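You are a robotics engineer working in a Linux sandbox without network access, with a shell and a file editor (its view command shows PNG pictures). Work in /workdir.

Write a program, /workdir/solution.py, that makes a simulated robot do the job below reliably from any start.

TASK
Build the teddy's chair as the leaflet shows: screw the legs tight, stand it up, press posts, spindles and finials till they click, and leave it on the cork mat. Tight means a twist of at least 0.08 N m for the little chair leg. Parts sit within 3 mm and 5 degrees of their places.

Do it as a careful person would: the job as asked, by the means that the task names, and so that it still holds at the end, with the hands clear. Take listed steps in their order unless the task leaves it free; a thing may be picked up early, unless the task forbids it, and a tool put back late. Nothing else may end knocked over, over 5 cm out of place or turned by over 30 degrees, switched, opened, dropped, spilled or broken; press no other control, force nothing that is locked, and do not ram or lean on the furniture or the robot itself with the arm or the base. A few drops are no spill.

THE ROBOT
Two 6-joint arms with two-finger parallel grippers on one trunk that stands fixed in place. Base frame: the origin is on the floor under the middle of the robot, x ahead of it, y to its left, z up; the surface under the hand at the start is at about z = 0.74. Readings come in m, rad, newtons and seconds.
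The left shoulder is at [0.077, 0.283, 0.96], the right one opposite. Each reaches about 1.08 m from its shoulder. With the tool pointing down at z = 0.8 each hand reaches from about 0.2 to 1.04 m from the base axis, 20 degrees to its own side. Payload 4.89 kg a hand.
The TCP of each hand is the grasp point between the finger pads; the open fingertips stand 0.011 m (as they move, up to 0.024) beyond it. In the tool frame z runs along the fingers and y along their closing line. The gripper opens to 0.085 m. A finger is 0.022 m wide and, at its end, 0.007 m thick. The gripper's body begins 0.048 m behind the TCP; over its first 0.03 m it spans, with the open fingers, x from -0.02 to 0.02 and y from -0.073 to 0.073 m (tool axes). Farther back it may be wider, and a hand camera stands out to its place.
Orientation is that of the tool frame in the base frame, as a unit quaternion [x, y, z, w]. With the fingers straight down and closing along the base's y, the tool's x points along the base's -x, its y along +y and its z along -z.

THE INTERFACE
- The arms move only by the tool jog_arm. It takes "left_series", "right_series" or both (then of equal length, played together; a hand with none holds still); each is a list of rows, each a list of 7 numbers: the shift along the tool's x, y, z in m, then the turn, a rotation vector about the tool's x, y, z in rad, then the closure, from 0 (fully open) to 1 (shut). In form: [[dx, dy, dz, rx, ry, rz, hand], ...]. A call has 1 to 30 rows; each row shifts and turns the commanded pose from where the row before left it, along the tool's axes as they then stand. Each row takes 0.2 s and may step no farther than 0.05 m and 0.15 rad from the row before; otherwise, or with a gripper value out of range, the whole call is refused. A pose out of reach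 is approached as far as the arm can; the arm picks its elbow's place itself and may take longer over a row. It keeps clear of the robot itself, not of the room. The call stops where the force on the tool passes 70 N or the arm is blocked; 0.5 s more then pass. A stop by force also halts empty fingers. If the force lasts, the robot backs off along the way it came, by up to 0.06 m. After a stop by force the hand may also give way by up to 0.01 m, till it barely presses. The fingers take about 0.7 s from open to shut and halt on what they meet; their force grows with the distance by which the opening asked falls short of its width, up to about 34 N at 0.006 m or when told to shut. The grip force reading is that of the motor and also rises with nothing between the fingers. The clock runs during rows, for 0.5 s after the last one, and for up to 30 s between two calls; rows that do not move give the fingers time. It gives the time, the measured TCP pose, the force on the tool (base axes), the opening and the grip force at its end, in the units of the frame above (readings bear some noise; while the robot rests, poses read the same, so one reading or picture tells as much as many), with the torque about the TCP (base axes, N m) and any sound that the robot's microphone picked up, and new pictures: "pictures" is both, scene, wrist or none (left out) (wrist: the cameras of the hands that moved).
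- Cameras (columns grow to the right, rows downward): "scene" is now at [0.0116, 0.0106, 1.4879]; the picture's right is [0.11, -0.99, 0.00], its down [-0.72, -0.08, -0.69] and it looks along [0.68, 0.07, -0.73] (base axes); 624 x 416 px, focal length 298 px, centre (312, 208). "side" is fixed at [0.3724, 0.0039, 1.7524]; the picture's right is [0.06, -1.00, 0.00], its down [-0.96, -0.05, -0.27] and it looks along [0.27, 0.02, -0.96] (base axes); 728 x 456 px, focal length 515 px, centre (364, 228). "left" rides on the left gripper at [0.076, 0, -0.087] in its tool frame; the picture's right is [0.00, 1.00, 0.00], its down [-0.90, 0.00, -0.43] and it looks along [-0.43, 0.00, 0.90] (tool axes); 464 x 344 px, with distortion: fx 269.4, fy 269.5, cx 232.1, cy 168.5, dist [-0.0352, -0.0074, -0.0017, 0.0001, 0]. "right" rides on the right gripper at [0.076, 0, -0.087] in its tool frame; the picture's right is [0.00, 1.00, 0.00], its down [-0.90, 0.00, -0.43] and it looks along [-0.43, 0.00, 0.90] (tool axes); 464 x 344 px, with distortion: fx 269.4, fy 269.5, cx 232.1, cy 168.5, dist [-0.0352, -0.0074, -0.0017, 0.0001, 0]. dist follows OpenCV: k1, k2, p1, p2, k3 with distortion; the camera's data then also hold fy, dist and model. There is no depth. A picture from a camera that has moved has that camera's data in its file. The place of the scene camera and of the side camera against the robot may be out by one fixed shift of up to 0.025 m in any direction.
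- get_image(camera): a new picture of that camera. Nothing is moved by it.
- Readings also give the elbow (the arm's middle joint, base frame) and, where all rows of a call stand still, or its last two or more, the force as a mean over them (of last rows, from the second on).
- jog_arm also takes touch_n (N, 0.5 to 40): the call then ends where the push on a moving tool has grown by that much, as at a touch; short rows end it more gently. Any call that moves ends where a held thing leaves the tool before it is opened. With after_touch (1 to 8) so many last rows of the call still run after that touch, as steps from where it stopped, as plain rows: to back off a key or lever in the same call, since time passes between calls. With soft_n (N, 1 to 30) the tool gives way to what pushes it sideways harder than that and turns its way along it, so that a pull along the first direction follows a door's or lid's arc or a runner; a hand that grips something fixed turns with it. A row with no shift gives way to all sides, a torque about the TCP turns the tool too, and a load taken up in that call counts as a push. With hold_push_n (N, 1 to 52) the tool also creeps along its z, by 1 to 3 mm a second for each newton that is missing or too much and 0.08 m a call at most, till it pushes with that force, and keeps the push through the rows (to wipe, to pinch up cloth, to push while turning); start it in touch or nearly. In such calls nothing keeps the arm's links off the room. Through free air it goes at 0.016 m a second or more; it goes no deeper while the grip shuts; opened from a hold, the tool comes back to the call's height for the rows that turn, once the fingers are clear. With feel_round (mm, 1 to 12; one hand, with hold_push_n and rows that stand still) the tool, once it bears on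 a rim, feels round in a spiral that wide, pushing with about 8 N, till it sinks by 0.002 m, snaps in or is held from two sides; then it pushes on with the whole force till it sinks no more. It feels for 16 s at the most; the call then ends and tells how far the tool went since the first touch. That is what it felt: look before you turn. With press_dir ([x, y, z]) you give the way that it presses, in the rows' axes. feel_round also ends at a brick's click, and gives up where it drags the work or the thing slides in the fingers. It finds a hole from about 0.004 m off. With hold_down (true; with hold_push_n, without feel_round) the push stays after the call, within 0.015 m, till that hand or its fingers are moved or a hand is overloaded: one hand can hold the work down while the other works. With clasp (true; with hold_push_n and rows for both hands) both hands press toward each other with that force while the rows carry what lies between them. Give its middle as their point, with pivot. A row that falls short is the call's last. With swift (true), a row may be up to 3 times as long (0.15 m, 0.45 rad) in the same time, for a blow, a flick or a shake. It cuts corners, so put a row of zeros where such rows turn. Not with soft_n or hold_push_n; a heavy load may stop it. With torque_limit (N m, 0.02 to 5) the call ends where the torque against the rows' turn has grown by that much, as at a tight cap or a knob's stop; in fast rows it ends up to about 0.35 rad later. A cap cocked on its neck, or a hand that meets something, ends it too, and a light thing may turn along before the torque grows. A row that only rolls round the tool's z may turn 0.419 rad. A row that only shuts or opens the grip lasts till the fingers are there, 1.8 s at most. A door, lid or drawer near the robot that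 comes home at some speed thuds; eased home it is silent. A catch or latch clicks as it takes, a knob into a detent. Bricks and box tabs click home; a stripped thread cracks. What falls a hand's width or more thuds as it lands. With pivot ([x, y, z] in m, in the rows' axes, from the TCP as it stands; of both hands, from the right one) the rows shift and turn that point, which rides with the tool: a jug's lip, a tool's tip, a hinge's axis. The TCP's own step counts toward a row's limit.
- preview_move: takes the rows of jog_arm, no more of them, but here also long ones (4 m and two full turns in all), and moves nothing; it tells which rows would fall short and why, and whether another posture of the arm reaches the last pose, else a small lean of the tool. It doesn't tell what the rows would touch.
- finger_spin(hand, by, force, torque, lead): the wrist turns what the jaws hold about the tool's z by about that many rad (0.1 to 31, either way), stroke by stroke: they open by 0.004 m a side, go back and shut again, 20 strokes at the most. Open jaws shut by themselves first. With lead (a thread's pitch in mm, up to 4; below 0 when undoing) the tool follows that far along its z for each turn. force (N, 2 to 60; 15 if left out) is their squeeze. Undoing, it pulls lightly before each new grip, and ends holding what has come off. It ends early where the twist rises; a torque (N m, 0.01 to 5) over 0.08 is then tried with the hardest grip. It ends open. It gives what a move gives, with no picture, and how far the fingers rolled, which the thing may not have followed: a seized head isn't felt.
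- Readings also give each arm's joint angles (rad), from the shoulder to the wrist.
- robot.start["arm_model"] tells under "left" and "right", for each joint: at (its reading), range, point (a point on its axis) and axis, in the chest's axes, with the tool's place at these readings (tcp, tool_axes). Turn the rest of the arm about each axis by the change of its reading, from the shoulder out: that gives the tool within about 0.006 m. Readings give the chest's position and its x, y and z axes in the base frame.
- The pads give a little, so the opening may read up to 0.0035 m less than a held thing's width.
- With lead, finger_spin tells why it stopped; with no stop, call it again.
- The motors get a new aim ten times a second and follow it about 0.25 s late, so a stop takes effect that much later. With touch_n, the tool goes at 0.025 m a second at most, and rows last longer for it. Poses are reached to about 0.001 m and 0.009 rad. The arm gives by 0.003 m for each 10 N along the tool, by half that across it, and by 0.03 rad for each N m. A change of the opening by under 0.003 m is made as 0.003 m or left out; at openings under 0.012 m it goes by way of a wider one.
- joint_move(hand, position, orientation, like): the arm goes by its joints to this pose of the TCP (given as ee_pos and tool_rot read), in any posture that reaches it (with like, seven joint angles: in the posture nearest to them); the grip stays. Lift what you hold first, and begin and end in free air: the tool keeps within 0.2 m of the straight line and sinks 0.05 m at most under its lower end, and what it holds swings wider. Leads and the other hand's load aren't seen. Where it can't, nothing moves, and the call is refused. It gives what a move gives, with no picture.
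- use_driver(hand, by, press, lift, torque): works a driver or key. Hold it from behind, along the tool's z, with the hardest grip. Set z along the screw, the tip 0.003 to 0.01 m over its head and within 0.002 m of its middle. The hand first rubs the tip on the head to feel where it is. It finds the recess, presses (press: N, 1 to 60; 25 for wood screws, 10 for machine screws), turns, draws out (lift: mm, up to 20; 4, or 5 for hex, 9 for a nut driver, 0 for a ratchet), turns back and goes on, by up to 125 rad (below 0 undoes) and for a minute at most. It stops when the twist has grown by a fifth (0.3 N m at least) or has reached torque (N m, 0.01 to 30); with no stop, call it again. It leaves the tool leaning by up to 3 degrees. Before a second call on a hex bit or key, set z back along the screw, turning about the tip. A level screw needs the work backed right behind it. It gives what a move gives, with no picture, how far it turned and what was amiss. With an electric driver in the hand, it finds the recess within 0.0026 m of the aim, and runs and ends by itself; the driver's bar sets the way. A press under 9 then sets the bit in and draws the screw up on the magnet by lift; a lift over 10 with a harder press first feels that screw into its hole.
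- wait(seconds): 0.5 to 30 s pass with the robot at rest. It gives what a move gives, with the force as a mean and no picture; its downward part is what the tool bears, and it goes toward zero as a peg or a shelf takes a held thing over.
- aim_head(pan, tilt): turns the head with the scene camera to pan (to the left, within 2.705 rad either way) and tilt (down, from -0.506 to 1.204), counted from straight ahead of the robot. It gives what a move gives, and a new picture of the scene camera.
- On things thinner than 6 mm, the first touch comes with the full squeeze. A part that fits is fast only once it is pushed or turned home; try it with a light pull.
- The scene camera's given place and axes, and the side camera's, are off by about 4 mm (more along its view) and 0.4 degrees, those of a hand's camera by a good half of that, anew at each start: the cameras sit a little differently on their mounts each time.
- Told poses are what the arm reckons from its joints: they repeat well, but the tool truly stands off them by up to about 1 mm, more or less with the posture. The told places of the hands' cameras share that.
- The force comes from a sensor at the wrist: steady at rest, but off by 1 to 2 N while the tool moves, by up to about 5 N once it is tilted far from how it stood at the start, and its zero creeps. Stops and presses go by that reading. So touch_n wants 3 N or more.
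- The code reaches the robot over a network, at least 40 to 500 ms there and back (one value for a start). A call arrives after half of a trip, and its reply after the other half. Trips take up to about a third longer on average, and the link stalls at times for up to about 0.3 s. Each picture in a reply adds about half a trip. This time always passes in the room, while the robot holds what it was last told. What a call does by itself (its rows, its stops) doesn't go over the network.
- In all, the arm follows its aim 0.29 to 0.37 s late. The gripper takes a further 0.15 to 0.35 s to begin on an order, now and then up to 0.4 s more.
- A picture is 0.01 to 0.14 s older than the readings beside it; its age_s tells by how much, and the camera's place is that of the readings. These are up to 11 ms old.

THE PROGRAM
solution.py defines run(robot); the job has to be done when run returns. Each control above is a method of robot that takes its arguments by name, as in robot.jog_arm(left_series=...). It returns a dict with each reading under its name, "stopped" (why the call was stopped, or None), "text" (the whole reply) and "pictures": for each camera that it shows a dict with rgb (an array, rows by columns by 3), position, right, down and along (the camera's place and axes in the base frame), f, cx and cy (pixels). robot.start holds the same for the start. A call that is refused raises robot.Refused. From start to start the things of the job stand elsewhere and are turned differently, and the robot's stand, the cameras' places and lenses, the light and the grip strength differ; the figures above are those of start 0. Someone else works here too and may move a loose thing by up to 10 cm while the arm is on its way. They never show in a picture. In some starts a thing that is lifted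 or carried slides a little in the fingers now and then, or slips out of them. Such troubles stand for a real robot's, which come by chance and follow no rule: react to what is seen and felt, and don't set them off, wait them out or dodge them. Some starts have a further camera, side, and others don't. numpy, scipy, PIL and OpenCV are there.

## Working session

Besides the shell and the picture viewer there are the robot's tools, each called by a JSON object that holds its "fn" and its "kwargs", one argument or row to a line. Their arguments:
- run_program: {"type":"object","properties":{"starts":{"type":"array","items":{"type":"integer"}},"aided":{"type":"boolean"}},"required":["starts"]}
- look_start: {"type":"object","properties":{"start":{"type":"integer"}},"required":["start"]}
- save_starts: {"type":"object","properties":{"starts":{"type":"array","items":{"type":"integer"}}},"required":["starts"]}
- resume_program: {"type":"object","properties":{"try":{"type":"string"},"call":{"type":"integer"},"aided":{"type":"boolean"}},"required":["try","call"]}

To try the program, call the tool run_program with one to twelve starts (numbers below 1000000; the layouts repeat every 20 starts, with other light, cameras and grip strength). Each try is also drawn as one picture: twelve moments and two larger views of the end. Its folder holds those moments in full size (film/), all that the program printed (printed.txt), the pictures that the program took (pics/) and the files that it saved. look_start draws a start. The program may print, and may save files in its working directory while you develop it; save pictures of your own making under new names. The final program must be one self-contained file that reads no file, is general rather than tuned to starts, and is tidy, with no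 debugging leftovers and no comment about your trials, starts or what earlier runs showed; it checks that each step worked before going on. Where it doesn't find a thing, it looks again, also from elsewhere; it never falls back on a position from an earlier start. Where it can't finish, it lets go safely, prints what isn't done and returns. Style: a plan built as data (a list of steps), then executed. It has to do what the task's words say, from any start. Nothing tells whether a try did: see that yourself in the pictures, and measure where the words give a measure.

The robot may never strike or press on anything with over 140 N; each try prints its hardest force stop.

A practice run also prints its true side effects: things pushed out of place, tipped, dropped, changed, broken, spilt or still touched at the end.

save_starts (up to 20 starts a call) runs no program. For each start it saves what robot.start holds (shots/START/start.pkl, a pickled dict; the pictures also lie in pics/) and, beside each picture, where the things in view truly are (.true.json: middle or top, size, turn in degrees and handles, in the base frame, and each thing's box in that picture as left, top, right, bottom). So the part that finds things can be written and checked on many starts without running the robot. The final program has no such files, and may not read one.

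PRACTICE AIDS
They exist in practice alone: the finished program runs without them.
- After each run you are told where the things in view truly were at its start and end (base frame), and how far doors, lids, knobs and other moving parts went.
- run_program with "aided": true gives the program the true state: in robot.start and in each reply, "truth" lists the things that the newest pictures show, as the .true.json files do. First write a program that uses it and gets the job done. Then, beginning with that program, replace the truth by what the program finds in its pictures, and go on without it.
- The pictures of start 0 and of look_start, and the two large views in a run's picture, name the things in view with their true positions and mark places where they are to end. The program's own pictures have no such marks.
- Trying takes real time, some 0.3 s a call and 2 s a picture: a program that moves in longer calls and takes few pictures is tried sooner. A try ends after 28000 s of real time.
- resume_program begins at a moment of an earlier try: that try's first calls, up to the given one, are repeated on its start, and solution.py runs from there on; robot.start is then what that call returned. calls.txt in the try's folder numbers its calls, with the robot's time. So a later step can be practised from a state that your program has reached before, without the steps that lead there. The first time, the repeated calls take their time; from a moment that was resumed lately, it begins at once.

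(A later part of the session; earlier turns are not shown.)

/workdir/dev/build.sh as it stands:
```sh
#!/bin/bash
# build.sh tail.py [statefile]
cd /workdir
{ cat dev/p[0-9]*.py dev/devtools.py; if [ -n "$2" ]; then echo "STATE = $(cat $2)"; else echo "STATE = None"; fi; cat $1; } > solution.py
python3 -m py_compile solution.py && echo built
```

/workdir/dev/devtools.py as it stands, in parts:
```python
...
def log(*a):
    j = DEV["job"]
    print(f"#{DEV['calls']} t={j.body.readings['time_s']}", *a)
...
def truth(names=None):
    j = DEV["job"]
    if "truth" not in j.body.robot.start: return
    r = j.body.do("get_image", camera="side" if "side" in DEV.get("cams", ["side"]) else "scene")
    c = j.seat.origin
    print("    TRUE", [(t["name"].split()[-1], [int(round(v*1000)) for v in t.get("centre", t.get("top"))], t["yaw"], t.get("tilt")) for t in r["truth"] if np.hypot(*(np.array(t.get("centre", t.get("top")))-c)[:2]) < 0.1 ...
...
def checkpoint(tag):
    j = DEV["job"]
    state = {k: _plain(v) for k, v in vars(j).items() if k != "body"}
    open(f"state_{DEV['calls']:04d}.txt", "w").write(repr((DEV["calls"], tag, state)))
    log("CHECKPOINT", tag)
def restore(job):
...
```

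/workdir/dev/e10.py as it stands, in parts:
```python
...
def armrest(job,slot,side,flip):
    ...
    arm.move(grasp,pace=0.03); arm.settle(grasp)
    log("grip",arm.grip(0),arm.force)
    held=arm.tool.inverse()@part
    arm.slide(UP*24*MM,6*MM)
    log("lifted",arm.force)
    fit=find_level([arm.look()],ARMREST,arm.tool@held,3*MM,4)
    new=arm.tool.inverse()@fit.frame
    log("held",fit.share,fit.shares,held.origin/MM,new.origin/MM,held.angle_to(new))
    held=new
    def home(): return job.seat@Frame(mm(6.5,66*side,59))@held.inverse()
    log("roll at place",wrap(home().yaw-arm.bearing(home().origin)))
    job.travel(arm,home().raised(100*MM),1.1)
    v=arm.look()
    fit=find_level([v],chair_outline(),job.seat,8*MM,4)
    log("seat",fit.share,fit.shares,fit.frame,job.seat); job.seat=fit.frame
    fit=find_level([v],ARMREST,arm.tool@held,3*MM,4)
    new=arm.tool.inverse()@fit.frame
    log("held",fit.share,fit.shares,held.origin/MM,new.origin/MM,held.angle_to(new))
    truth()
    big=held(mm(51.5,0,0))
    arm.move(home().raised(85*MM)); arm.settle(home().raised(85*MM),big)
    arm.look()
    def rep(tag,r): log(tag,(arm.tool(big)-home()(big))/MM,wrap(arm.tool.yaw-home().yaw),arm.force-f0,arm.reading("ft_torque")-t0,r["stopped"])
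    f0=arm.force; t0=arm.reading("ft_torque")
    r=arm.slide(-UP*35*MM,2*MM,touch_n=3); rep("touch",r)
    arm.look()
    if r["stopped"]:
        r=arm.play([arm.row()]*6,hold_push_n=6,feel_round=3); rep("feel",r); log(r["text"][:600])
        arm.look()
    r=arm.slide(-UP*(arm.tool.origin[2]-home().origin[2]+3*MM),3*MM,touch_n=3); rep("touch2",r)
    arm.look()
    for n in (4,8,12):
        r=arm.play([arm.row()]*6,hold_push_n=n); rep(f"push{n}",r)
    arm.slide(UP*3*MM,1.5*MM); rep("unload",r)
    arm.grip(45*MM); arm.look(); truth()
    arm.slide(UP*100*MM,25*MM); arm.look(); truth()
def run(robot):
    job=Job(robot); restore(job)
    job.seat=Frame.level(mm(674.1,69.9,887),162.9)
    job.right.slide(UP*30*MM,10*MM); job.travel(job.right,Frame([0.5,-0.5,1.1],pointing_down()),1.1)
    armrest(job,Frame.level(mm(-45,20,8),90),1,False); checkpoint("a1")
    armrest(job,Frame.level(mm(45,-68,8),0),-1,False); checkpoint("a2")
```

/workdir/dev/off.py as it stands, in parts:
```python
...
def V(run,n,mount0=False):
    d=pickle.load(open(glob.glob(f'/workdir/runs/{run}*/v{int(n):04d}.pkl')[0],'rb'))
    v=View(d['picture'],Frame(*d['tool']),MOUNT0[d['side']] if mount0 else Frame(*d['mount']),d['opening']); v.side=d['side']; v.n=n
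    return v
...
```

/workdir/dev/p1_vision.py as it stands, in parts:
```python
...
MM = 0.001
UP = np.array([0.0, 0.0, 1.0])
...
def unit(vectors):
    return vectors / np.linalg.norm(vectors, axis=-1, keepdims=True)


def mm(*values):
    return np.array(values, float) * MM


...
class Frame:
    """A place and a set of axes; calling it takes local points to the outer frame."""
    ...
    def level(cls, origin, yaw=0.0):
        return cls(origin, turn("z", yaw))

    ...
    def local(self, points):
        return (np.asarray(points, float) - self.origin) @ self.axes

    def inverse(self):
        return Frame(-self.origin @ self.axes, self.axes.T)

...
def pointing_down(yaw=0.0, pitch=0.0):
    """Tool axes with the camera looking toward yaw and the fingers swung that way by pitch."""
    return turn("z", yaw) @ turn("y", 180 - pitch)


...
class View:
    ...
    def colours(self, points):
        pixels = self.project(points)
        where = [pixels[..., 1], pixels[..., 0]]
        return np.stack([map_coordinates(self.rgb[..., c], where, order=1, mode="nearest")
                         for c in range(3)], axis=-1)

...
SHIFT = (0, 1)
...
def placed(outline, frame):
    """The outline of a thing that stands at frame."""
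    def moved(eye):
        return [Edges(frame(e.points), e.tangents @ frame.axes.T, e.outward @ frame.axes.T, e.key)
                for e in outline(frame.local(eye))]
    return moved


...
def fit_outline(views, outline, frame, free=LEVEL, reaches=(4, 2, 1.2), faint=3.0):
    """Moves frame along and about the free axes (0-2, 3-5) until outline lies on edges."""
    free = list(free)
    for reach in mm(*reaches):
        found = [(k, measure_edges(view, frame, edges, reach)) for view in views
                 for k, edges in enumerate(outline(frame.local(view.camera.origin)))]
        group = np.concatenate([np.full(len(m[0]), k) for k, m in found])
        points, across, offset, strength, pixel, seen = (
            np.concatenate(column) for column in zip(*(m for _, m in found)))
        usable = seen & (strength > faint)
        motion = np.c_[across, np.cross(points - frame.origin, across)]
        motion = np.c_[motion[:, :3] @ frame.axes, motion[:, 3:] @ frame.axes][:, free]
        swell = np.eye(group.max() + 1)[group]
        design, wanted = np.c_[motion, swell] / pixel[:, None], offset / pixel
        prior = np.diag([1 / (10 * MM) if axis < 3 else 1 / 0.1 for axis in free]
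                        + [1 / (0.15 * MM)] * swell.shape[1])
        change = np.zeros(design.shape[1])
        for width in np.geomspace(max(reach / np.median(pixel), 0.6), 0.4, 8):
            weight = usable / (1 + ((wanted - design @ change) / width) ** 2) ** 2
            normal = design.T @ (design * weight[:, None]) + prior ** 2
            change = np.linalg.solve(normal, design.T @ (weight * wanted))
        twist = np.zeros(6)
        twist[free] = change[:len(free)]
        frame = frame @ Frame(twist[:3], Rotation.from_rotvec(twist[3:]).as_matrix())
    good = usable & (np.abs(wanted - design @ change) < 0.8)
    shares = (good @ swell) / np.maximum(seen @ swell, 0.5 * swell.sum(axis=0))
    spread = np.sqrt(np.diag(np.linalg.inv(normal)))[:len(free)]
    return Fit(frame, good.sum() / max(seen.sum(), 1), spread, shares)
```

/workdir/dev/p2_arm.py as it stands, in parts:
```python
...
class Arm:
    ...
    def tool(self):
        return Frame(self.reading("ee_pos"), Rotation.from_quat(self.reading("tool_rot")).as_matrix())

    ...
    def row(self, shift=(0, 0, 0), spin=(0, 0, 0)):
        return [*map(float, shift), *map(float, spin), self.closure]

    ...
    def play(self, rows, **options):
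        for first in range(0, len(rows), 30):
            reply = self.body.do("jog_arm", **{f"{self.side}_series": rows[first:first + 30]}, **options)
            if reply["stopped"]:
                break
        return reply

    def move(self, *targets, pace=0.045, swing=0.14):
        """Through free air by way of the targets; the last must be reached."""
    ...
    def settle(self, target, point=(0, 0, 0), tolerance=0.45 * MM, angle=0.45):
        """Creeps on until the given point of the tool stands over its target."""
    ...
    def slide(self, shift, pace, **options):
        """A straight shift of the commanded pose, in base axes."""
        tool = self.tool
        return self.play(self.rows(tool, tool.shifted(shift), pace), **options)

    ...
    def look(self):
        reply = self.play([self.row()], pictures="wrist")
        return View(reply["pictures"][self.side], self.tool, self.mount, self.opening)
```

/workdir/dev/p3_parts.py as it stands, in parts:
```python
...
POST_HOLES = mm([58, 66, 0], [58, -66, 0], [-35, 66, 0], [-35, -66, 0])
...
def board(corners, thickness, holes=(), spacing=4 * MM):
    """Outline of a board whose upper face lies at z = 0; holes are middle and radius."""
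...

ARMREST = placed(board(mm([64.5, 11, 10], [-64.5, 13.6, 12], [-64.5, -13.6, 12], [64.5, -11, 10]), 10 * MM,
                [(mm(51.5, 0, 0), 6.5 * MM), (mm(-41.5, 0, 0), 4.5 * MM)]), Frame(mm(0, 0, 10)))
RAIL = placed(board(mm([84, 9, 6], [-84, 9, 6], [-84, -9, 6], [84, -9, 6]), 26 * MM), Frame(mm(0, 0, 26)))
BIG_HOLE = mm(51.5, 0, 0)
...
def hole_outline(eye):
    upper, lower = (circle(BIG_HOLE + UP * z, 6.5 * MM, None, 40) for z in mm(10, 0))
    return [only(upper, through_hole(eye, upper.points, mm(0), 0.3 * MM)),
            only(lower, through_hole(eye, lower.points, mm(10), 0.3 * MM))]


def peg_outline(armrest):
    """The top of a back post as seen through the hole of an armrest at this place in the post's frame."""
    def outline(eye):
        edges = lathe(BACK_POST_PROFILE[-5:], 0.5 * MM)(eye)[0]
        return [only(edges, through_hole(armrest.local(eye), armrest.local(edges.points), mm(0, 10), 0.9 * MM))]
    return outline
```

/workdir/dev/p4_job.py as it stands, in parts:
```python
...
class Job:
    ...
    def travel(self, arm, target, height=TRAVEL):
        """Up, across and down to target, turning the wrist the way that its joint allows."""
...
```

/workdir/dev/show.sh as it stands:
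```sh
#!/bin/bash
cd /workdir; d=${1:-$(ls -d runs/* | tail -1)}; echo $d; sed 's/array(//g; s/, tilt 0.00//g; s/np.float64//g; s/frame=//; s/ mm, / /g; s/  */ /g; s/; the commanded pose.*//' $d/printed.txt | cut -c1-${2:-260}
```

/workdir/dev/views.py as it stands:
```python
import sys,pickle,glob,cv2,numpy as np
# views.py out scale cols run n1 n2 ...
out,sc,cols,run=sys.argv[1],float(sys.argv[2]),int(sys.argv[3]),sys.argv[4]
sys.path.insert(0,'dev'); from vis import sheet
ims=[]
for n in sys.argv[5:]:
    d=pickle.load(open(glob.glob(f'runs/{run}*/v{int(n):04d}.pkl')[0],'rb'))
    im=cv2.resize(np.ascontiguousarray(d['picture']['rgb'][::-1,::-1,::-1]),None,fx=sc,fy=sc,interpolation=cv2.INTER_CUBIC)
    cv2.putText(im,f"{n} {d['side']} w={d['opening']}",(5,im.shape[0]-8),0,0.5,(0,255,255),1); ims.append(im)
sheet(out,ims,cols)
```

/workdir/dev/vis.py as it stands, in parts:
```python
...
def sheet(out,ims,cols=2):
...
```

View /workdir/tmp/a.png

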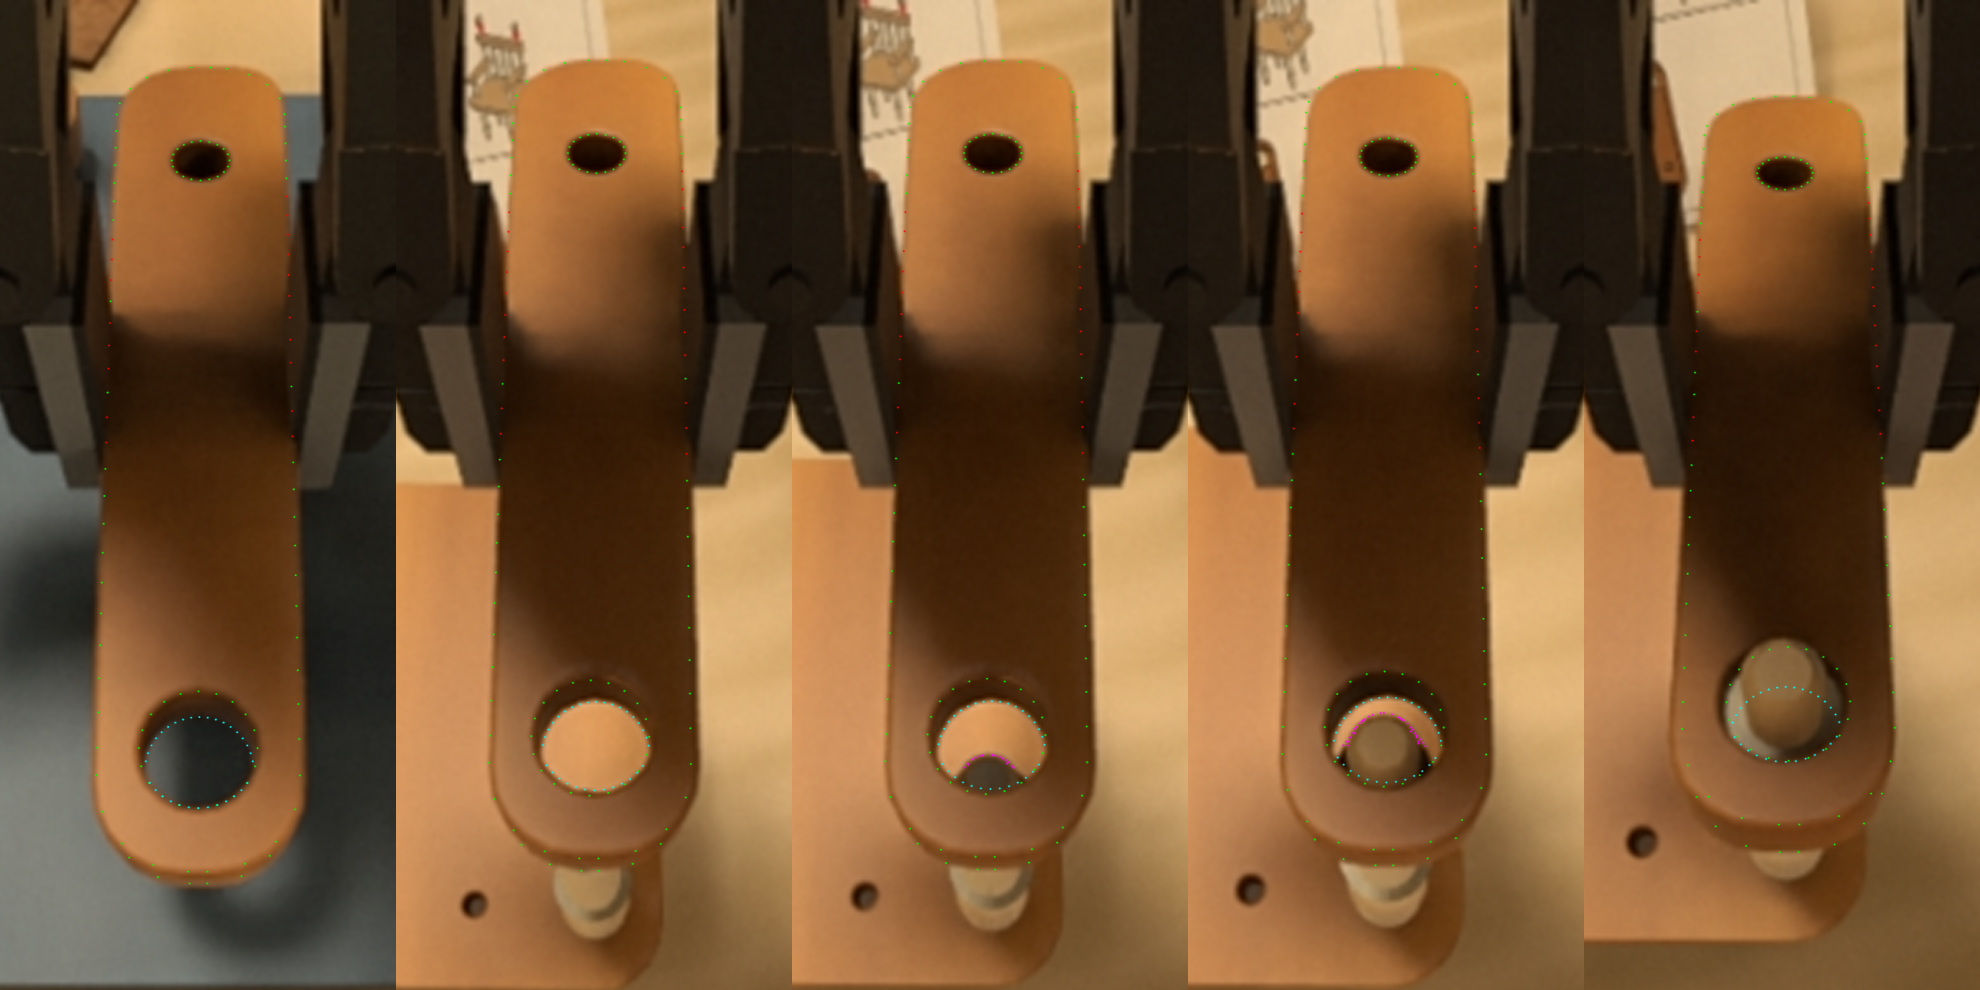

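```bash
cd /workdir && python3 - <<'EOF'
p='/workdir/dev/p3_parts.py'; s=open(p).read()
s=s.replace("""ARMREST = placed(board(mm([64.5, 11, 10], [-64.5, 13.6, 12], [-64.5, -13.6, 12], [64.5, -11, 10]), 10 * MM,
                [(mm(51.5, 0, 0), 6.5 * MM), (mm(-41.5, 0, 0), 4.5 * MM)]), Frame(mm(0, 0, 10)))""","""_ARMREST = placed(board(mm([64.5, 11, 10], [-64.5, 13.6, 12], [-64.5, -13.6, 12], [64.5, -11, 10]), 10 * MM,
                [(mm(-41.5, 0, 0), 4.5 * MM)]), Frame(mm(0, 0, 10)))
ARMREST = lambda eye: _ARMREST(eye) + hole_outline(eye)""")
open(p,'w').write(s)
p='/workdir/dev/p1_vision.py'; s=open(p).read()
s=s.replace("np.maximum(seen @ swell, 0.5 * swell.sum(axis=0))","np.maximum(seen @ swell, 0.5 * swell.sum(axis=0) + 0.1)")
open(p,'w').write(s)
EOF
python3 - <<'EOF'
s=open('/workdir/dev/e10.py').read()
a=s.index("    big=held(mm(51.5,0,0))")
s=s[:a]+'''    held=new
    def measure(v):
        nonlocal held
        f=fit_outline([v],ARMREST,arm.tool@held,(0,1,4,5),reaches=(2,1.2,.8))
        g=fit_outline([v],hole_outline,f.frame,SHIFT,reaches=(1,.8))
        held=arm.tool.inverse()@g.frame
        return f,g
    f,g=measure(v)
    post=job.seat@Frame(POST_HOLES[0 if side>0 else 1])
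    def over(z,off=(0,0)): return post@Frame(mm(*off,z)-BIG_HOLE)@held.inverse()
    def rel(): return post.local((arm.tool@held)(BIG_HOLE))/MM
    def rv(): return np.degrees(Rotation.from_matrix(post.axes.T@(arm.tool@held).axes).as_rotvec())
    arm.move(over(144)); arm.settle(over(144),held(BIG_HOLE))
    measure(arm.look())
    r=arm.slide(-UP*16*MM,2*MM,touch_n=3); log(rel(),r["stopped"])
    rng=np.random.default_rng(0)
    for k in range(26):
        off=rng.uniform(-.9,.9,2)
        arm.settle(over(127,off),held(BIG_HOLE))
        v=arm.look()
        f=fit_outline([v],ARMREST,arm.tool@held,(4,),reaches=(1.5,1)); held=arm.tool.inverse()@f.frame
        p=fit_outline([v],peg_outline(post.inverse()@arm.tool@held),post,SHIFT,reaches=(1.5,1,.8))
        log("peg moved",post.local(p.frame.origin)/MM,round(p.share,2),"rel",rv(),arm.opening); post=p.frame
        f0=np.array(arm.play([arm.row()]*3)["left_mean force"])
        for j in range(7):
            r=arm.play([arm.row(mm(0,0,.8)),arm.row(),arm.row(),arm.row()])
            df=np.array(r["left_mean force"])-f0
            print("      ",rel(),df)
            if df[2]>1.0 or rel()[2]<122.3: break
        print("   RESULT",rel(),"BLOCKED" if df[2]>1.0 else "free")
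        arm.slide(UP*(127-rel()[2])*MM,2*MM)
    truth()
def run(robot):
    job=Job(robot); restore(job)
    job.seat=Frame.level(mm(674.1,69.9,887),162.9)
    job.right.slide(UP*30*MM,10*MM); job.travel(job.right,Frame([0.5,-0.5,1.1],pointing_down()),1.1)
    armrest(job,Frame.level(mm(-45,20,8),90),1,False); checkpoint("a1")
'''
open('/workdir/dev/e12.py','w').write(s)
EOF
bash dev/build.sh dev/e12.py runs/013_start0/state_0520.txt
```

```text
built
```

{"fn": "resume_program", "kwargs": {
  "try": "013_start0",
  "call": 520,
  "aided": true
}}

```text
start 0: the program ran to its end; ended at 1095 s after 236 calls; force stops 0; side effects: wc arm1 is still touched; picture: runs/016_start0/film.png
truly, at the start (base frame, m): cork mat top [0.718, 0.102, 0.744], turned -110.0 degrees; little chair seat middle [0.718, 0.102, 0.753], turned 70.0 degrees; armrest middle [0.729, 0.32, 0.773], turned -90.0 degrees; armrest middle [0.64, 0.408, 0.773], turned 0.0 degrees; top rail middle [0.58, -0.255, 0.777], turned -90.0 degrees; little chair leg middle [0.769, 0.443, 0.818], turned -90.0 degrees; little chair leg middle [0.769, 0.378, 0.818], turned -90.0 degrees; little chair leg middle [0.704, 0.443, 0.818], turned -90.0 degrees; little chair leg middle [0.704, 0.378, 0.818], turned -90.0 degrees; back post middle [0.76, -0.195, 0.824], turned -90.0 degrees; back post middle [0.76, -0.315, 0.824], turned -90.0 degrees; short arm post middle [0.645, -0.195, 0.789], turned -90.0 degrees; short arm post middle [0.645, -0.315, 0.789], turned -90.0 degrees; back spindle middle [0.703, -0.195, 0.821], turned -90.0 degrees; back spindle middle [0.73, -0.255, 0.821], turned -90.0 degrees; back spindle middle [0.703, -0.315, 0.821], turned -90.0 degrees
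truly, at the end (base frame, m): cork mat top [0.731, 0.108, 0.744], turned -110.0 degrees; little chair seat middle [0.694, 0.07, 0.878], turned 82.0 degrees; armrest middle [0.729, 0.32, 0.773], turned -90.0 degrees; armrest middle [0.68, -0.001, 1.018], turned 73.0 degrees; top rail middle [0.58, -0.255, 0.777], turned -90.0 degrees; little chair leg middle [0.658, 0.123, 0.811], turned -101.0 degrees; little chair leg middle [0.646, 0.028, 0.811], turned -98.0 degrees; back post middle [0.645, 0.143, 0.951], turned -97.0 degrees; back post middle [0.628, 0.012, 0.951], turned -98.0 degrees; short arm post middle [0.737, 0.131, 0.916], turned 173.0 degrees; short arm post middle [0.72, 0.0, 0.916], turned -8.0 degrees; back spindle middle [0.703, -0.195, 0.821], turned -90.0 degrees; back spindle middle [0.73, -0.255, 0.821], turned -90.0 degrees; back spindle middle [0.703, -0.315, 0.821], turned -90.0 degrees; finial middle [0.586, 0.343, 0.772], turned -90.0 degrees; cork mat middle [0.731, 0.108, 0.742], turned -110.0 degrees
[-0.3  -0.2   0.09] 0.0257
       [  2.39   0.01 126.48] [ 0.43 -0.22  0.68]
       [  1.66  -0.32 125.68] [-0.56 -0.8   1.43]
   RESULT [  1.66  -0.32 125.68] BLOCKED
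#687 t=1018.0 peg moved [-2.1   0.92  0.  ] 0.57 rel [-0.32 -0.21  0.09] 0.0257
       [  2.16  -0.37 125.99] [0.3  0.25 0.51]
       [  2.16  -0.37 125.99] [0.37 0.29 0.34]
       [  2.29  -0.33 125.59] [0.59 0.35 1.78]
   RESULT [  2.29  -0.33 125.59] BLOCKED
#695 t=1027.3 peg moved [-0.29 -0.61  0.  ] 0.88 rel [-0.19 -0.23  0.09] 0.0257
       [  1.25   0.31 126.51] [ 0.12  0.   -0.05]
       [  1.23   0.27 125.63] [0.47 0.21 0.71]
       [  1.36   0.31 125.43] [0.69 0.28 2.77]
   RESULT [  1.36   0.31 125.43] BLOCKED
#703 t=1036.7 peg moved [-2.14  0.19  0.  ] 0.62 rel [-0.21 -0.27  0.09] 0.0257
       [  2.1    0.24 126.45] [-0.26 -0.55  1.14]
   RESULT [  2.1    0.24 126.45] BLOCKED
#712 t=1045.7 peg moved [-1.7  0.3  0. ] 0.72 rel [0.08 0.12 0.31] 0.0257
       [  1.63  -0.4  125.9 ] [ 0.15  0.01 -0.13]
       [  1.66  -0.39 125.6 ] [ 0.26 -0.16  1.23]
   RESULT [  1.66  -0.39 125.6 ] BLOCKED
#720 t=1054.4 peg moved [-2.21  0.7   0.  ] 0.56 rel [0.08 0.1  0.31] 0.0257
       [  2.18  -0.47 126.12] [-0.19 -0.19 -0.01]
       [  2.24  -0.34 125.62] [0.18 0.02 1.  ]
       [  2.24  -0.34 125.62] [0.33 0.17 1.33]
   RESULT [  2.24  -0.34 125.62] BLOCKED
#732 t=1067.3 peg moved [-1.61  0.17  0.  ] 0.4 rel [0.1  0.   0.43] 0.0257
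       [  1.01  -0.04 126.51] [-0.14 -0.76  0.2 ]
       [  1.09   0.09 125.91] [ 0.29 -0.65  0.71]
       [  1.09   0.09 125.81] [ 0.5  -0.5   0.61]
       [  1.32   0.12 125.62] [ 0.91 -0.12  2.66]
   RESULT [  1.32   0.12 125.62] BLOCKED
#743 t=1080.0 peg moved [-1.57 -0.21  0.  ] 0.36 rel [0.08 0.12 0.31] 0.0257
       [  0.95   0.39 126.1 ] [0.21 0.52 0.99]
       [  0.93   0.8  125.5 ] [0.45 0.76 1.9 ]
   RESULT [  0.93   0.8  125.5 ] BLOCKED
#750 t=1087.8 peg moved [-0.76 -0.48  0.  ] 0.65 rel [0.1  0.04 0.31] 0.0257
       [  1.32   0.33 126.67] [ 0.03  0.06 -0.15]
       [  1.48   0.49 125.67] [ 0.49  0.23 -0.35]
       [  1.61   0.52 125.27] [0.81 0.59 1.03]
   RESULT [  1.61   0.52 125.27] BLOCKED
    TRUE [('seat', [694, 70, 878], 82.0, 0), ('armrest', [680, -1, 1018], 73.0, 0), ('leg', [658, 123, 811], -101.0, 0), ('leg', [646, 28, 811], -98.0, 0), ('leg', [729, 17, 811], -99.0, 0), ('post', [645, 143, 951], -97.0, 0), ('post', [628, 12, 951], -98.0, 0), ('post', [737, 131, 916], 173.0, 0), ('post', [720, 0, 916], -8.0, 0)]
#756 t=1094.5 CHECKPOINT a1
```

```bash
cd /workdir; bash dev/show.sh "" 200 | head -75; grep RESULT $(ls -d runs/* | tail -1)/printed.txt
```

```text
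runs/016_start0
#522 t=824.2 roll at pick -101.42858806072576
#524 t=829.4 part 0.7938931297709924 [0.89 0.83 1. 1. 0.05] [0.41 0.09 0. ] 0.12002502263945303
#526 t=832.6 grip 0.0257 [-0.9 0.2 0.6]
#527 t=834.2 lifted [-0.7 -0.5 -1. ]
#528 t=835.1 held 0.6320754716981132 [0.48 0. 1. 0.75 0.75] [ 0.03 0.27 18.3 ] [-0.16 -0.14 18.3 ] 0.47223958122484755
#528 t=835.1 roll at place 8.108798326556212
#530 t=840.4 seat 0.5669856459330144 [0.4 1. 1. 1. 0.4 0.65 0. 0.8 ] [674. 70.2 887. ] yaw 162.62 [674.1 69.9 887. ] yaw 162.90
#530 t=840.4 held 0.5566037735849056 [0.38 0.5 1. 0.75 0.45] [-0.16 -0.14 18.3 ] [ 0.15 -0.09 18.3 ] 0.12867526492617046
 TRUE [('seat', [674, 70, 878], 72.0, 0), ('armrest', [647, 9, 1053], 73.0, 0), ('leg', [649, 129, 811], -112.0, 0), ('leg', [620, 37, 811], -108.0, 0), ('leg', [700, 12, 811], -109.0, 0), ('post', [6
#540 t=850.4 [ -0.58 -0.54 127.54] None
#542 t=852.2 peg moved [-2. -0.5 0. ] 0.47 rel [-0.27 0.01 0.32] 0.0257
 [ 2.43 0.07 126.49] [0.05 0.11 0.12]
 [ 2.18 0.52 125.49] [ 0.44 -0.03 -0.2 ]
 [ 2.27 0.23 124.19] [ 0.02 -0.07 -0.09]
 [ 2.27 0.23 124.19] [-0.07 -0.06 -0.05]
 [ 2.21 0.1 123.19] [-0.25 0.07 0.3 ]
 [ 2.27 0.23 122.19] [-0.27 0.1 0.28]
 RESULT [ 2.27 0.23 122.19] free
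#554 t=867.3 peg moved [-0.18 1.13 0. ] 0.63 rel [-0.27 0.06 0.32] 0.0257
 [ -0.45 -2.02 126.15] [-0.17 0.19 0.32]
 [ -0.28 -1.94 125.93] [0.04 0.14 2.05]
 RESULT [ -0.28 -1.94 125.93] BLOCKED
#562 t=876.1 peg moved [-0.81 1.43 0. ] 0.84 rel [-0.27 0.08 0.32] 0.0257
 [ 1.36 -0.93 126.23] [0.29 0.06 0.29]
 [ 1.49 -0.89 125.83] [0.25 0.15 1.02]
 RESULT [ 1.49 -0.89 125.83] BLOCKED
#569 t=884.1 peg moved [-2.06 0.51 0. ] 0.59 rel [-0.27 0.02 0.32] 0.0257
 [ 2.18 -0.15 126.48] [0.02 0.48 0.39]
 [ 2.18 -0.15 126.48] [-0.01 0.48 0.4 ]
 [ 2.47 -0.17 126.09] [0.06 0.15 1.7 ]
 RESULT [ 2.47 -0.17 126.09] BLOCKED
#578 t=894.3 peg moved [-0.98 1.53 0. ] 0.88 rel [-0.25 -0.03 0.32] 0.0257
 [ 1.12 -0.75 126.53] [ 0.07 -0.01 -0.19]
 [ 1.44 -0.65 125.93] [-0.38 0.23 0.76]
 [ 1.35 -0.66 125.82] [0.33 0.01 2.28]
 RESULT [ 1.35 -0.66 125.82] BLOCKED
#585 t=902.8 peg moved [ 0.66 -2.55 0. ] 0.71 rel [-0.25 -0.06 0.32] 0.0257
 [ -0.05 1.53 126.06] [ 0.77 -0.05 0.89]
 [ -0.05 1.53 125.96] [ 1.01 -0.08 1.4 ]
 RESULT [ -0.05 1.53 125.96] BLOCKED
#592 t=910.7 peg moved [-0.68 -1.29 0. ] 0.81 rel [-0.27 -0.07 0.32] 0.0257
 [ 0.86 0.5 126.27] [ 0.35 -0.02 0.01]
 [ 1.03 0.58 125.96] [ 0.5 -0.03 1.68]
 RESULT [ 1.03 0.58 125.96] BLOCKED
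#599 t=918.5 peg moved [-0.49 -1.32 0. ] 0.88 rel [-0.25 -0.05 0.32] 0.0257
 [ 1.11 0.38 125.85] [0.06 0.09 0.46]
 [ 1.27 0.46 125.73] [0.07 0.07 2.01]
 RESULT [ 1.27 0.46 125.73] BLOCKED
#606 t=926.4 peg moved [-1.53 0.39 0. ] 0.59 rel [-0.14 -0.08 0.32] 0.0257
 [ 1.94 -0.13 126.49] [0.38 0.11 0.19]
 [ 1.91 -0.13 126.39] [0.5 0.05 0.02]
 [ 2.13 -0.25 125.87] [0.66 0.01 1.33]
 RESULT [ 2.13 -0.25 125.87] BLOCKED
#614 t=935.7 peg moved [-1.95 -0.02 0. ] 0.7 rel [-0.25 -0.18 0.32] 0.0257
 [ 2.38 0.09 126.15] [-0.12 -0.09 0.17]
 [ 2. -0.04 126.15] [-0.8 -0.49 1.67]
 RESULT [ 2. -0.04 126.15] BLOCKED
#623 t=945.4 peg moved [-2.32 -0.76 0. ] 0.54 rel [-0.12 -0.31 0.43] 0.0257
 [ 1.64 -0.01 126.27] [ 0.17 0.14 -0.37]
 [ 1.76 0.62 125.99] [-0.6 -0.35 0.87]
 [ 1.85 0.33 125.49] [-0.4 -0.84 1.76]
 RESULT [ 1.85 0.33 125.49] BLOCKED
#632 t=955.6 peg moved [-1.97 -0.01 0. ] 0.77 rel [-0.15 -0.4 0.43] 0.0257
 [ 2.52 0.5 126.06] [ 0.31 -0.77 0.83]
 [ 2.42 0.47 125.96] [ 0.45 -0.78 0.84]
 [ 2.46 0.37 125.57] [ 0.59 -0.39 1.93]
 RESULT [ 2.46 0.37 125.57] BLOCKED
#640 t=965.1 peg moved [-0.86 -0.83 0. ] 0.8 rel [-0.19 -0.15 0.09] 0.0257
 [ 1.07 0.32 126.44] [ 0.15 0.04 -0.22]
 [ 1.41 0.69 125.85] [-0.04 -0.32 0.98]
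 [ 1.57 0.85 125.55] [ 0.52 -0.17 2.23]
 RESULT [ 1.57 0.85 125.55] BLOCKED
#647 t=973.5 peg moved [-1.05 1.33 0. ] 0.75 rel [-0.3 -0.14 0.09] 0.0257
 [ 2.57 -0.8 125.73] [0.32 0.2 0.55]
   RESULT [  2.27   0.23 122.19] free
   RESULT [ -0.28  -1.94 125.93] BLOCKED
   RESULT [  1.49  -0.89 125.83] BLOCKED
   RESULT [  2.47  -0.17 126.09] BLOCKED
   RESULT [  1.35  -0.66 125.82] BLOCKED
   RESULT [ -0.05   1.53 125.96] BLOCKED
   RESULT [  1.03   0.58 125.96] BLOCKED
   RESULT [  1.27   0.46 125.73] BLOCKED
   RESULT [  2.13  -0.25 125.87] BLOCKED
   RESULT [  2.    -0.04 126.15] BLOCKED
   RESULT [  1.85   0.33 125.49] BLOCKED
   RESULT [  2.46   0.37 125.57] BLOCKED
   RESULT [  1.57   0.85 125.55] BLOCKED
   RESULT [  2.71  -0.87 125.53] BLOCKED
   RESULT [  2.05   0.18 125.91] BLOCKED
   RESULT [  1.13   0.57 125.48] BLOCKED
   RESULT [  0.94   0.35 125.5 ] BLOCKED
   RESULT [  1.66  -0.32 125.68] BLOCKED
   RESULT [  2.29  -0.33 125.59] BLOCKED
   RESULT [  1.36   0.31 125.43] BLOCKED
   RESULT [  2.1    0.24 126.45] BLOCKED
   RESULT [  1.66  -0.39 125.6 ] BLOCKED
   RESULT [  2.24  -0.34 125.62] BLOCKED
   RESULT [  1.32   0.12 125.62] BLOCKED
   RESULT [  0.93   0.8  125.5 ] BLOCKED
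   RESULT [  1.61   0.52 125.27] BLOCKED
```

```bash
cd /workdir && ls runs/016_start0/*.pkl | head -14; cat > tmp/t.py <<'EOF'
exec(open('/workdir/dev/off.py').read())
ims=[]
for n in (530,539,542,554,562,569,578,585,592,599):
    try: v=V('016',n)
    except Exception as e: print(n,e); continue
    im=np.clip(v.rgb[::-1,::-1,::-1],0,255).astype(np.uint8)
    im=cv2.resize(im[200:280,190:270],None,fx=5,fy=5,interpolation=cv2.INTER_CUBIC); ims.append(im); print(n,v.tool)
sheet('tmp/a.png',ims,5)
EOF
python3 tmp/t.py
```

```text
runs/016_start0/v0524.pkl
runs/016_start0/v0528.pkl
runs/016_start0/v0530.pkl
runs/016_start0/v0539.pkl
runs/016_start0/v0542.pkl
runs/016_start0/v0554.pkl
runs/016_start0/v0562.pkl
runs/016_start0/v0569.pkl
runs/016_start0/v0578.pkl
runs/016_start0/v0585.pkl
runs/016_start0/v0592.pkl
runs/016_start0/v0599.pkl
runs/016_start0/v0606.pkl
runs/016_start0/v0614.pkl
530 [ 646.7    9.3 1065.8] mm, yaw -16.79, tilt 179.69
539 [ 647.6    9.9 1049.1] mm, yaw -16.75, tilt 179.43
542 [ 647.6   10.  1032.8] mm, yaw -16.76, tilt 179.44
554 [ 650.8   10.1 1032.7] mm, yaw -16.77, tilt 179.43
562 [ 648.8    7.8 1033. ] mm, yaw -16.74, tilt 179.41
569 [ 649.9    6.3 1032.9] mm, yaw -16.78, tilt 179.42
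578 [ 651.5    4.9 1031.8] mm, yaw -16.74, tilt 179.47
585 [ 652.     5.1 1031.6] mm, yaw -16.74, tilt 179.47
592 [ 652.1    7.4 1032.4] mm, yaw -16.76, tilt 179.43
599 [ 653.1    8.5 1031.9] mm, yaw -16.78, tilt 179.43
```

View /workdir/tmp/a.png

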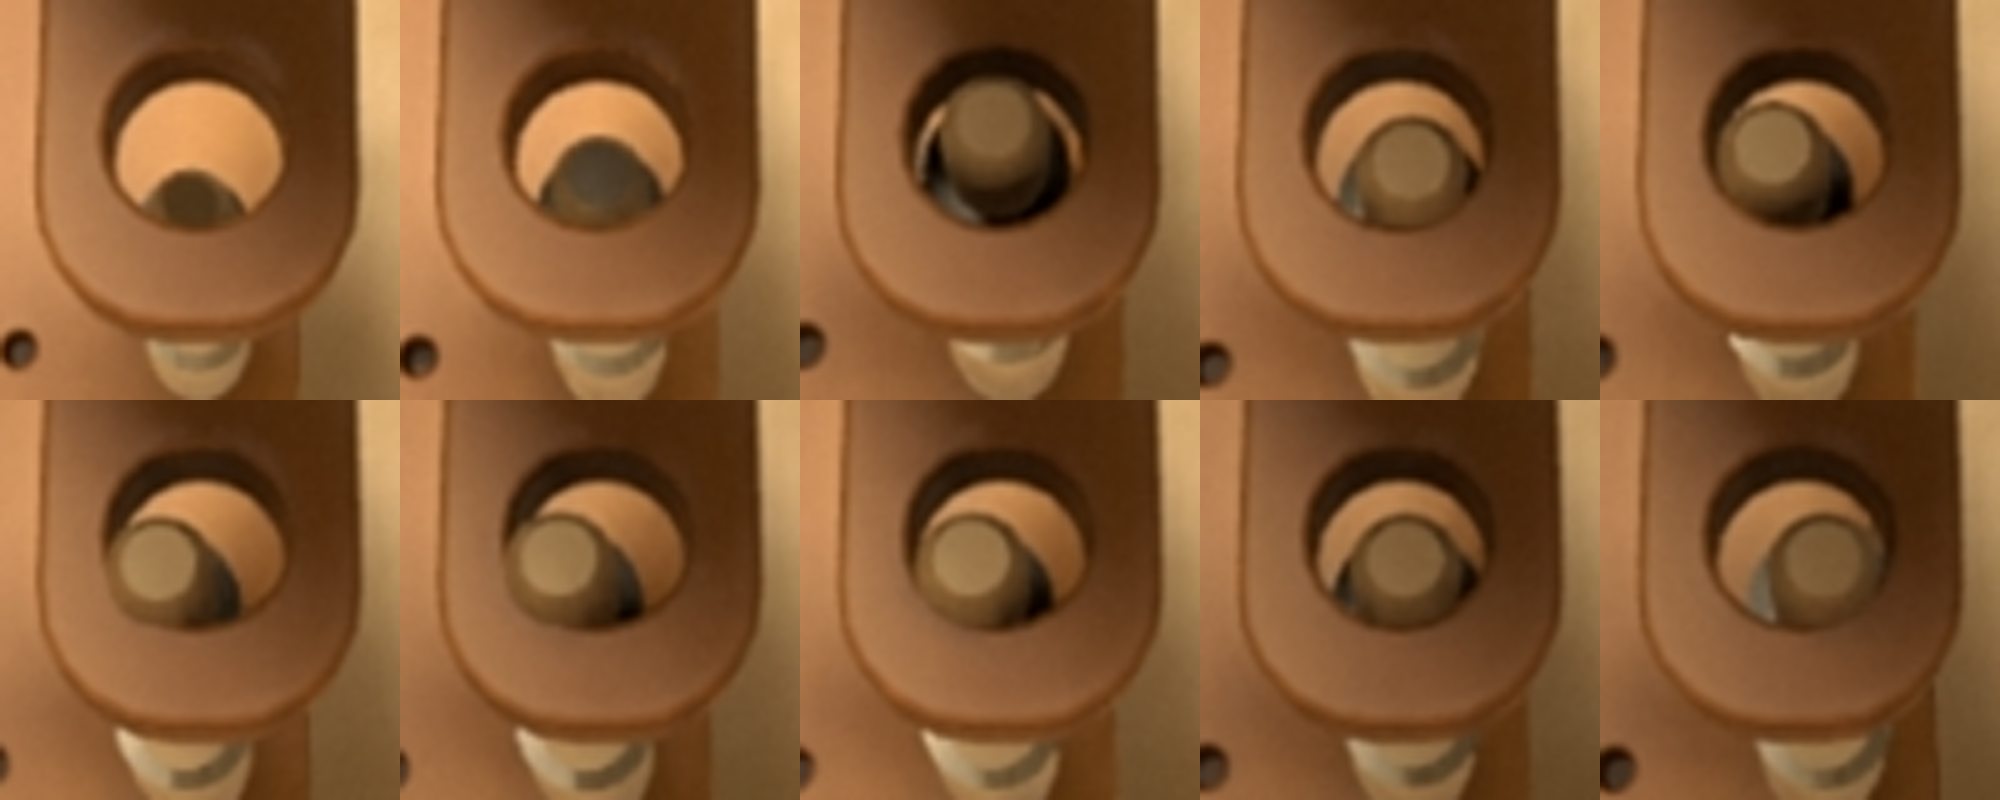

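```bash
cd /workdir && cat > tmp/t.py <<'EOF'
exec(open('/workdir/dev/off.py').read())
# side-on rectified images of post tops, spindle tops, rail
def side(v,base,zr,w=14,res=0.12):
    d=unit((v.camera.origin-base)*[1,1,0]); a=np.cross(UP,d)
    y,z=np.meshgrid(np.arange(-w,w,res),np.arange(zr[1],zr[0],-res))
    P=base+(y[...,None]*a+z[...,None]*UP)*MM
    im=np.clip(v.colours(P)[...,::-1],0,255).astype(np.uint8).copy()
    for g in range(zr[0],zr[1],5): u=int((zr[1]-g)/res); cv2.line(im,(0,u),(12,u),(255,255,0)); cv2.putText(im,str(g),(14,u+3),0,.35,(255,255,0))
    el=np.degrees(np.arctan2(v.camera.origin[2]-base[2]-zr[1]*MM+.01,np.linalg.norm((v.camera.origin-base)[:2])))
    cv2.putText(im,f"{v.n} el{el:.0f}",(60,12),0,.4,(255,255,255))
    return im
import os
for f in sorted(glob.glob('runs/013_start0/v*.pkl')):
    n=int(f[-8:-4]); v=V('013',n); print(n,v.tool,v.opening)
EOF
python3 tmp/t.py; python3 dev/views.py tmp/a.png 1 4 013 330 336 359 378 390 408 427 436 473 482 505 520
```

```text
330 [ 759.7 -196.1  935.3] mm, yaw 0.16, tilt 180.00 0.0343
336 [ 760.3 -195.9  857.3] mm, yaw -0.34, tilt 180.00 0.0116
339 [ 629.5  148.4 1030.3] mm, yaw -17.15, tilt 179.84 0.0116
343 [ 630.7  148.5 1001.2] mm, yaw -17.15, tilt 179.62 0.0116
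352 [631.4 148.7 977.5] mm, yaw -17.17, tilt 179.66 0.0116
355 [631.5 148.5 977.8] mm, yaw -17.11, tilt 179.69 0.0304
359 [ 630.2  148.2 1066.8] mm, yaw -17.09, tilt 179.75 0.0304
374 [ 631.2  148.8 1049.2] mm, yaw -17.10, tilt 179.23 0.0
378 [ 760.7 -316.4  935.1] mm, yaw -0.33, tilt 179.55 0.034
387 [ 759.2 -314.9  856.6] mm, yaw 0.18, tilt 179.70 0.0116
390 [ 593.    22.1 1030.5] mm, yaw -17.21, tilt 179.66 0.0116
392 [ 592.4   20.9 1000.6] mm, yaw -17.22, tilt 179.72 0.0116
401 [593.4  21.7 982.6] mm, yaw -17.23, tilt 179.31 0.0116
404 [593.7  21.8 983. ] mm, yaw -17.24, tilt 179.35 0.0304
408 [ 593.5   20.8 1067.1] mm, yaw -17.24, tilt 180.00 0.0304
423 [ 593.8   21.1 1049.5] mm, yaw -17.23, tilt 179.48 0.0
427 [ 644.6 -195.3  934.6] mm, yaw -0.13, tilt 179.85 0.034
433 [ 644.9 -195.8  801.5] mm, yaw -0.14, tilt 179.87 0.0165
436 [720.6 119.1 976.6] mm, yaw -107.24, tilt 179.84 0.0165
438 [724.6 120.9 946.1] mm, yaw -107.23, tilt 179.82 0.0165
447 [725.6 121.5 928.5] mm, yaw -107.23, tilt 179.43 0.0165
450 [725.7 121.3 928.7] mm, yaw -107.26, tilt 179.43 0.03
454 [725.2 121.3 997. ] mm, yaw -107.78, tilt 179.62 0.03
469 [726.5 121.3 979.7] mm, yaw -107.79, tilt 179.50 0.0
473 [ 644.2 -315.9  935.2] mm, yaw 0.02, tilt 179.75 0.034
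479 [ 644.9 -315.2  802. ] mm, yaw 0.02, tilt 179.64 0.0165
482 [685.9  -5.4 976.7] mm, yaw 71.81, tilt 179.61 0.0165
489 [685.   -5.3 946.6] mm, yaw 71.81, tilt 180.00 0.0165
498 [685.8  -4.3 928.4] mm, yaw 71.84, tilt 179.50 0.0165
501 [686.1  -4.3 927.6] mm, yaw 71.90, tilt 179.61 0.03
505 [684.2  -4.9 998.2] mm, yaw 72.41, tilt 179.70 0.03
520 [685.8  -4.8 980.1] mm, yaw 72.41, tilt 179.19 0.0
```

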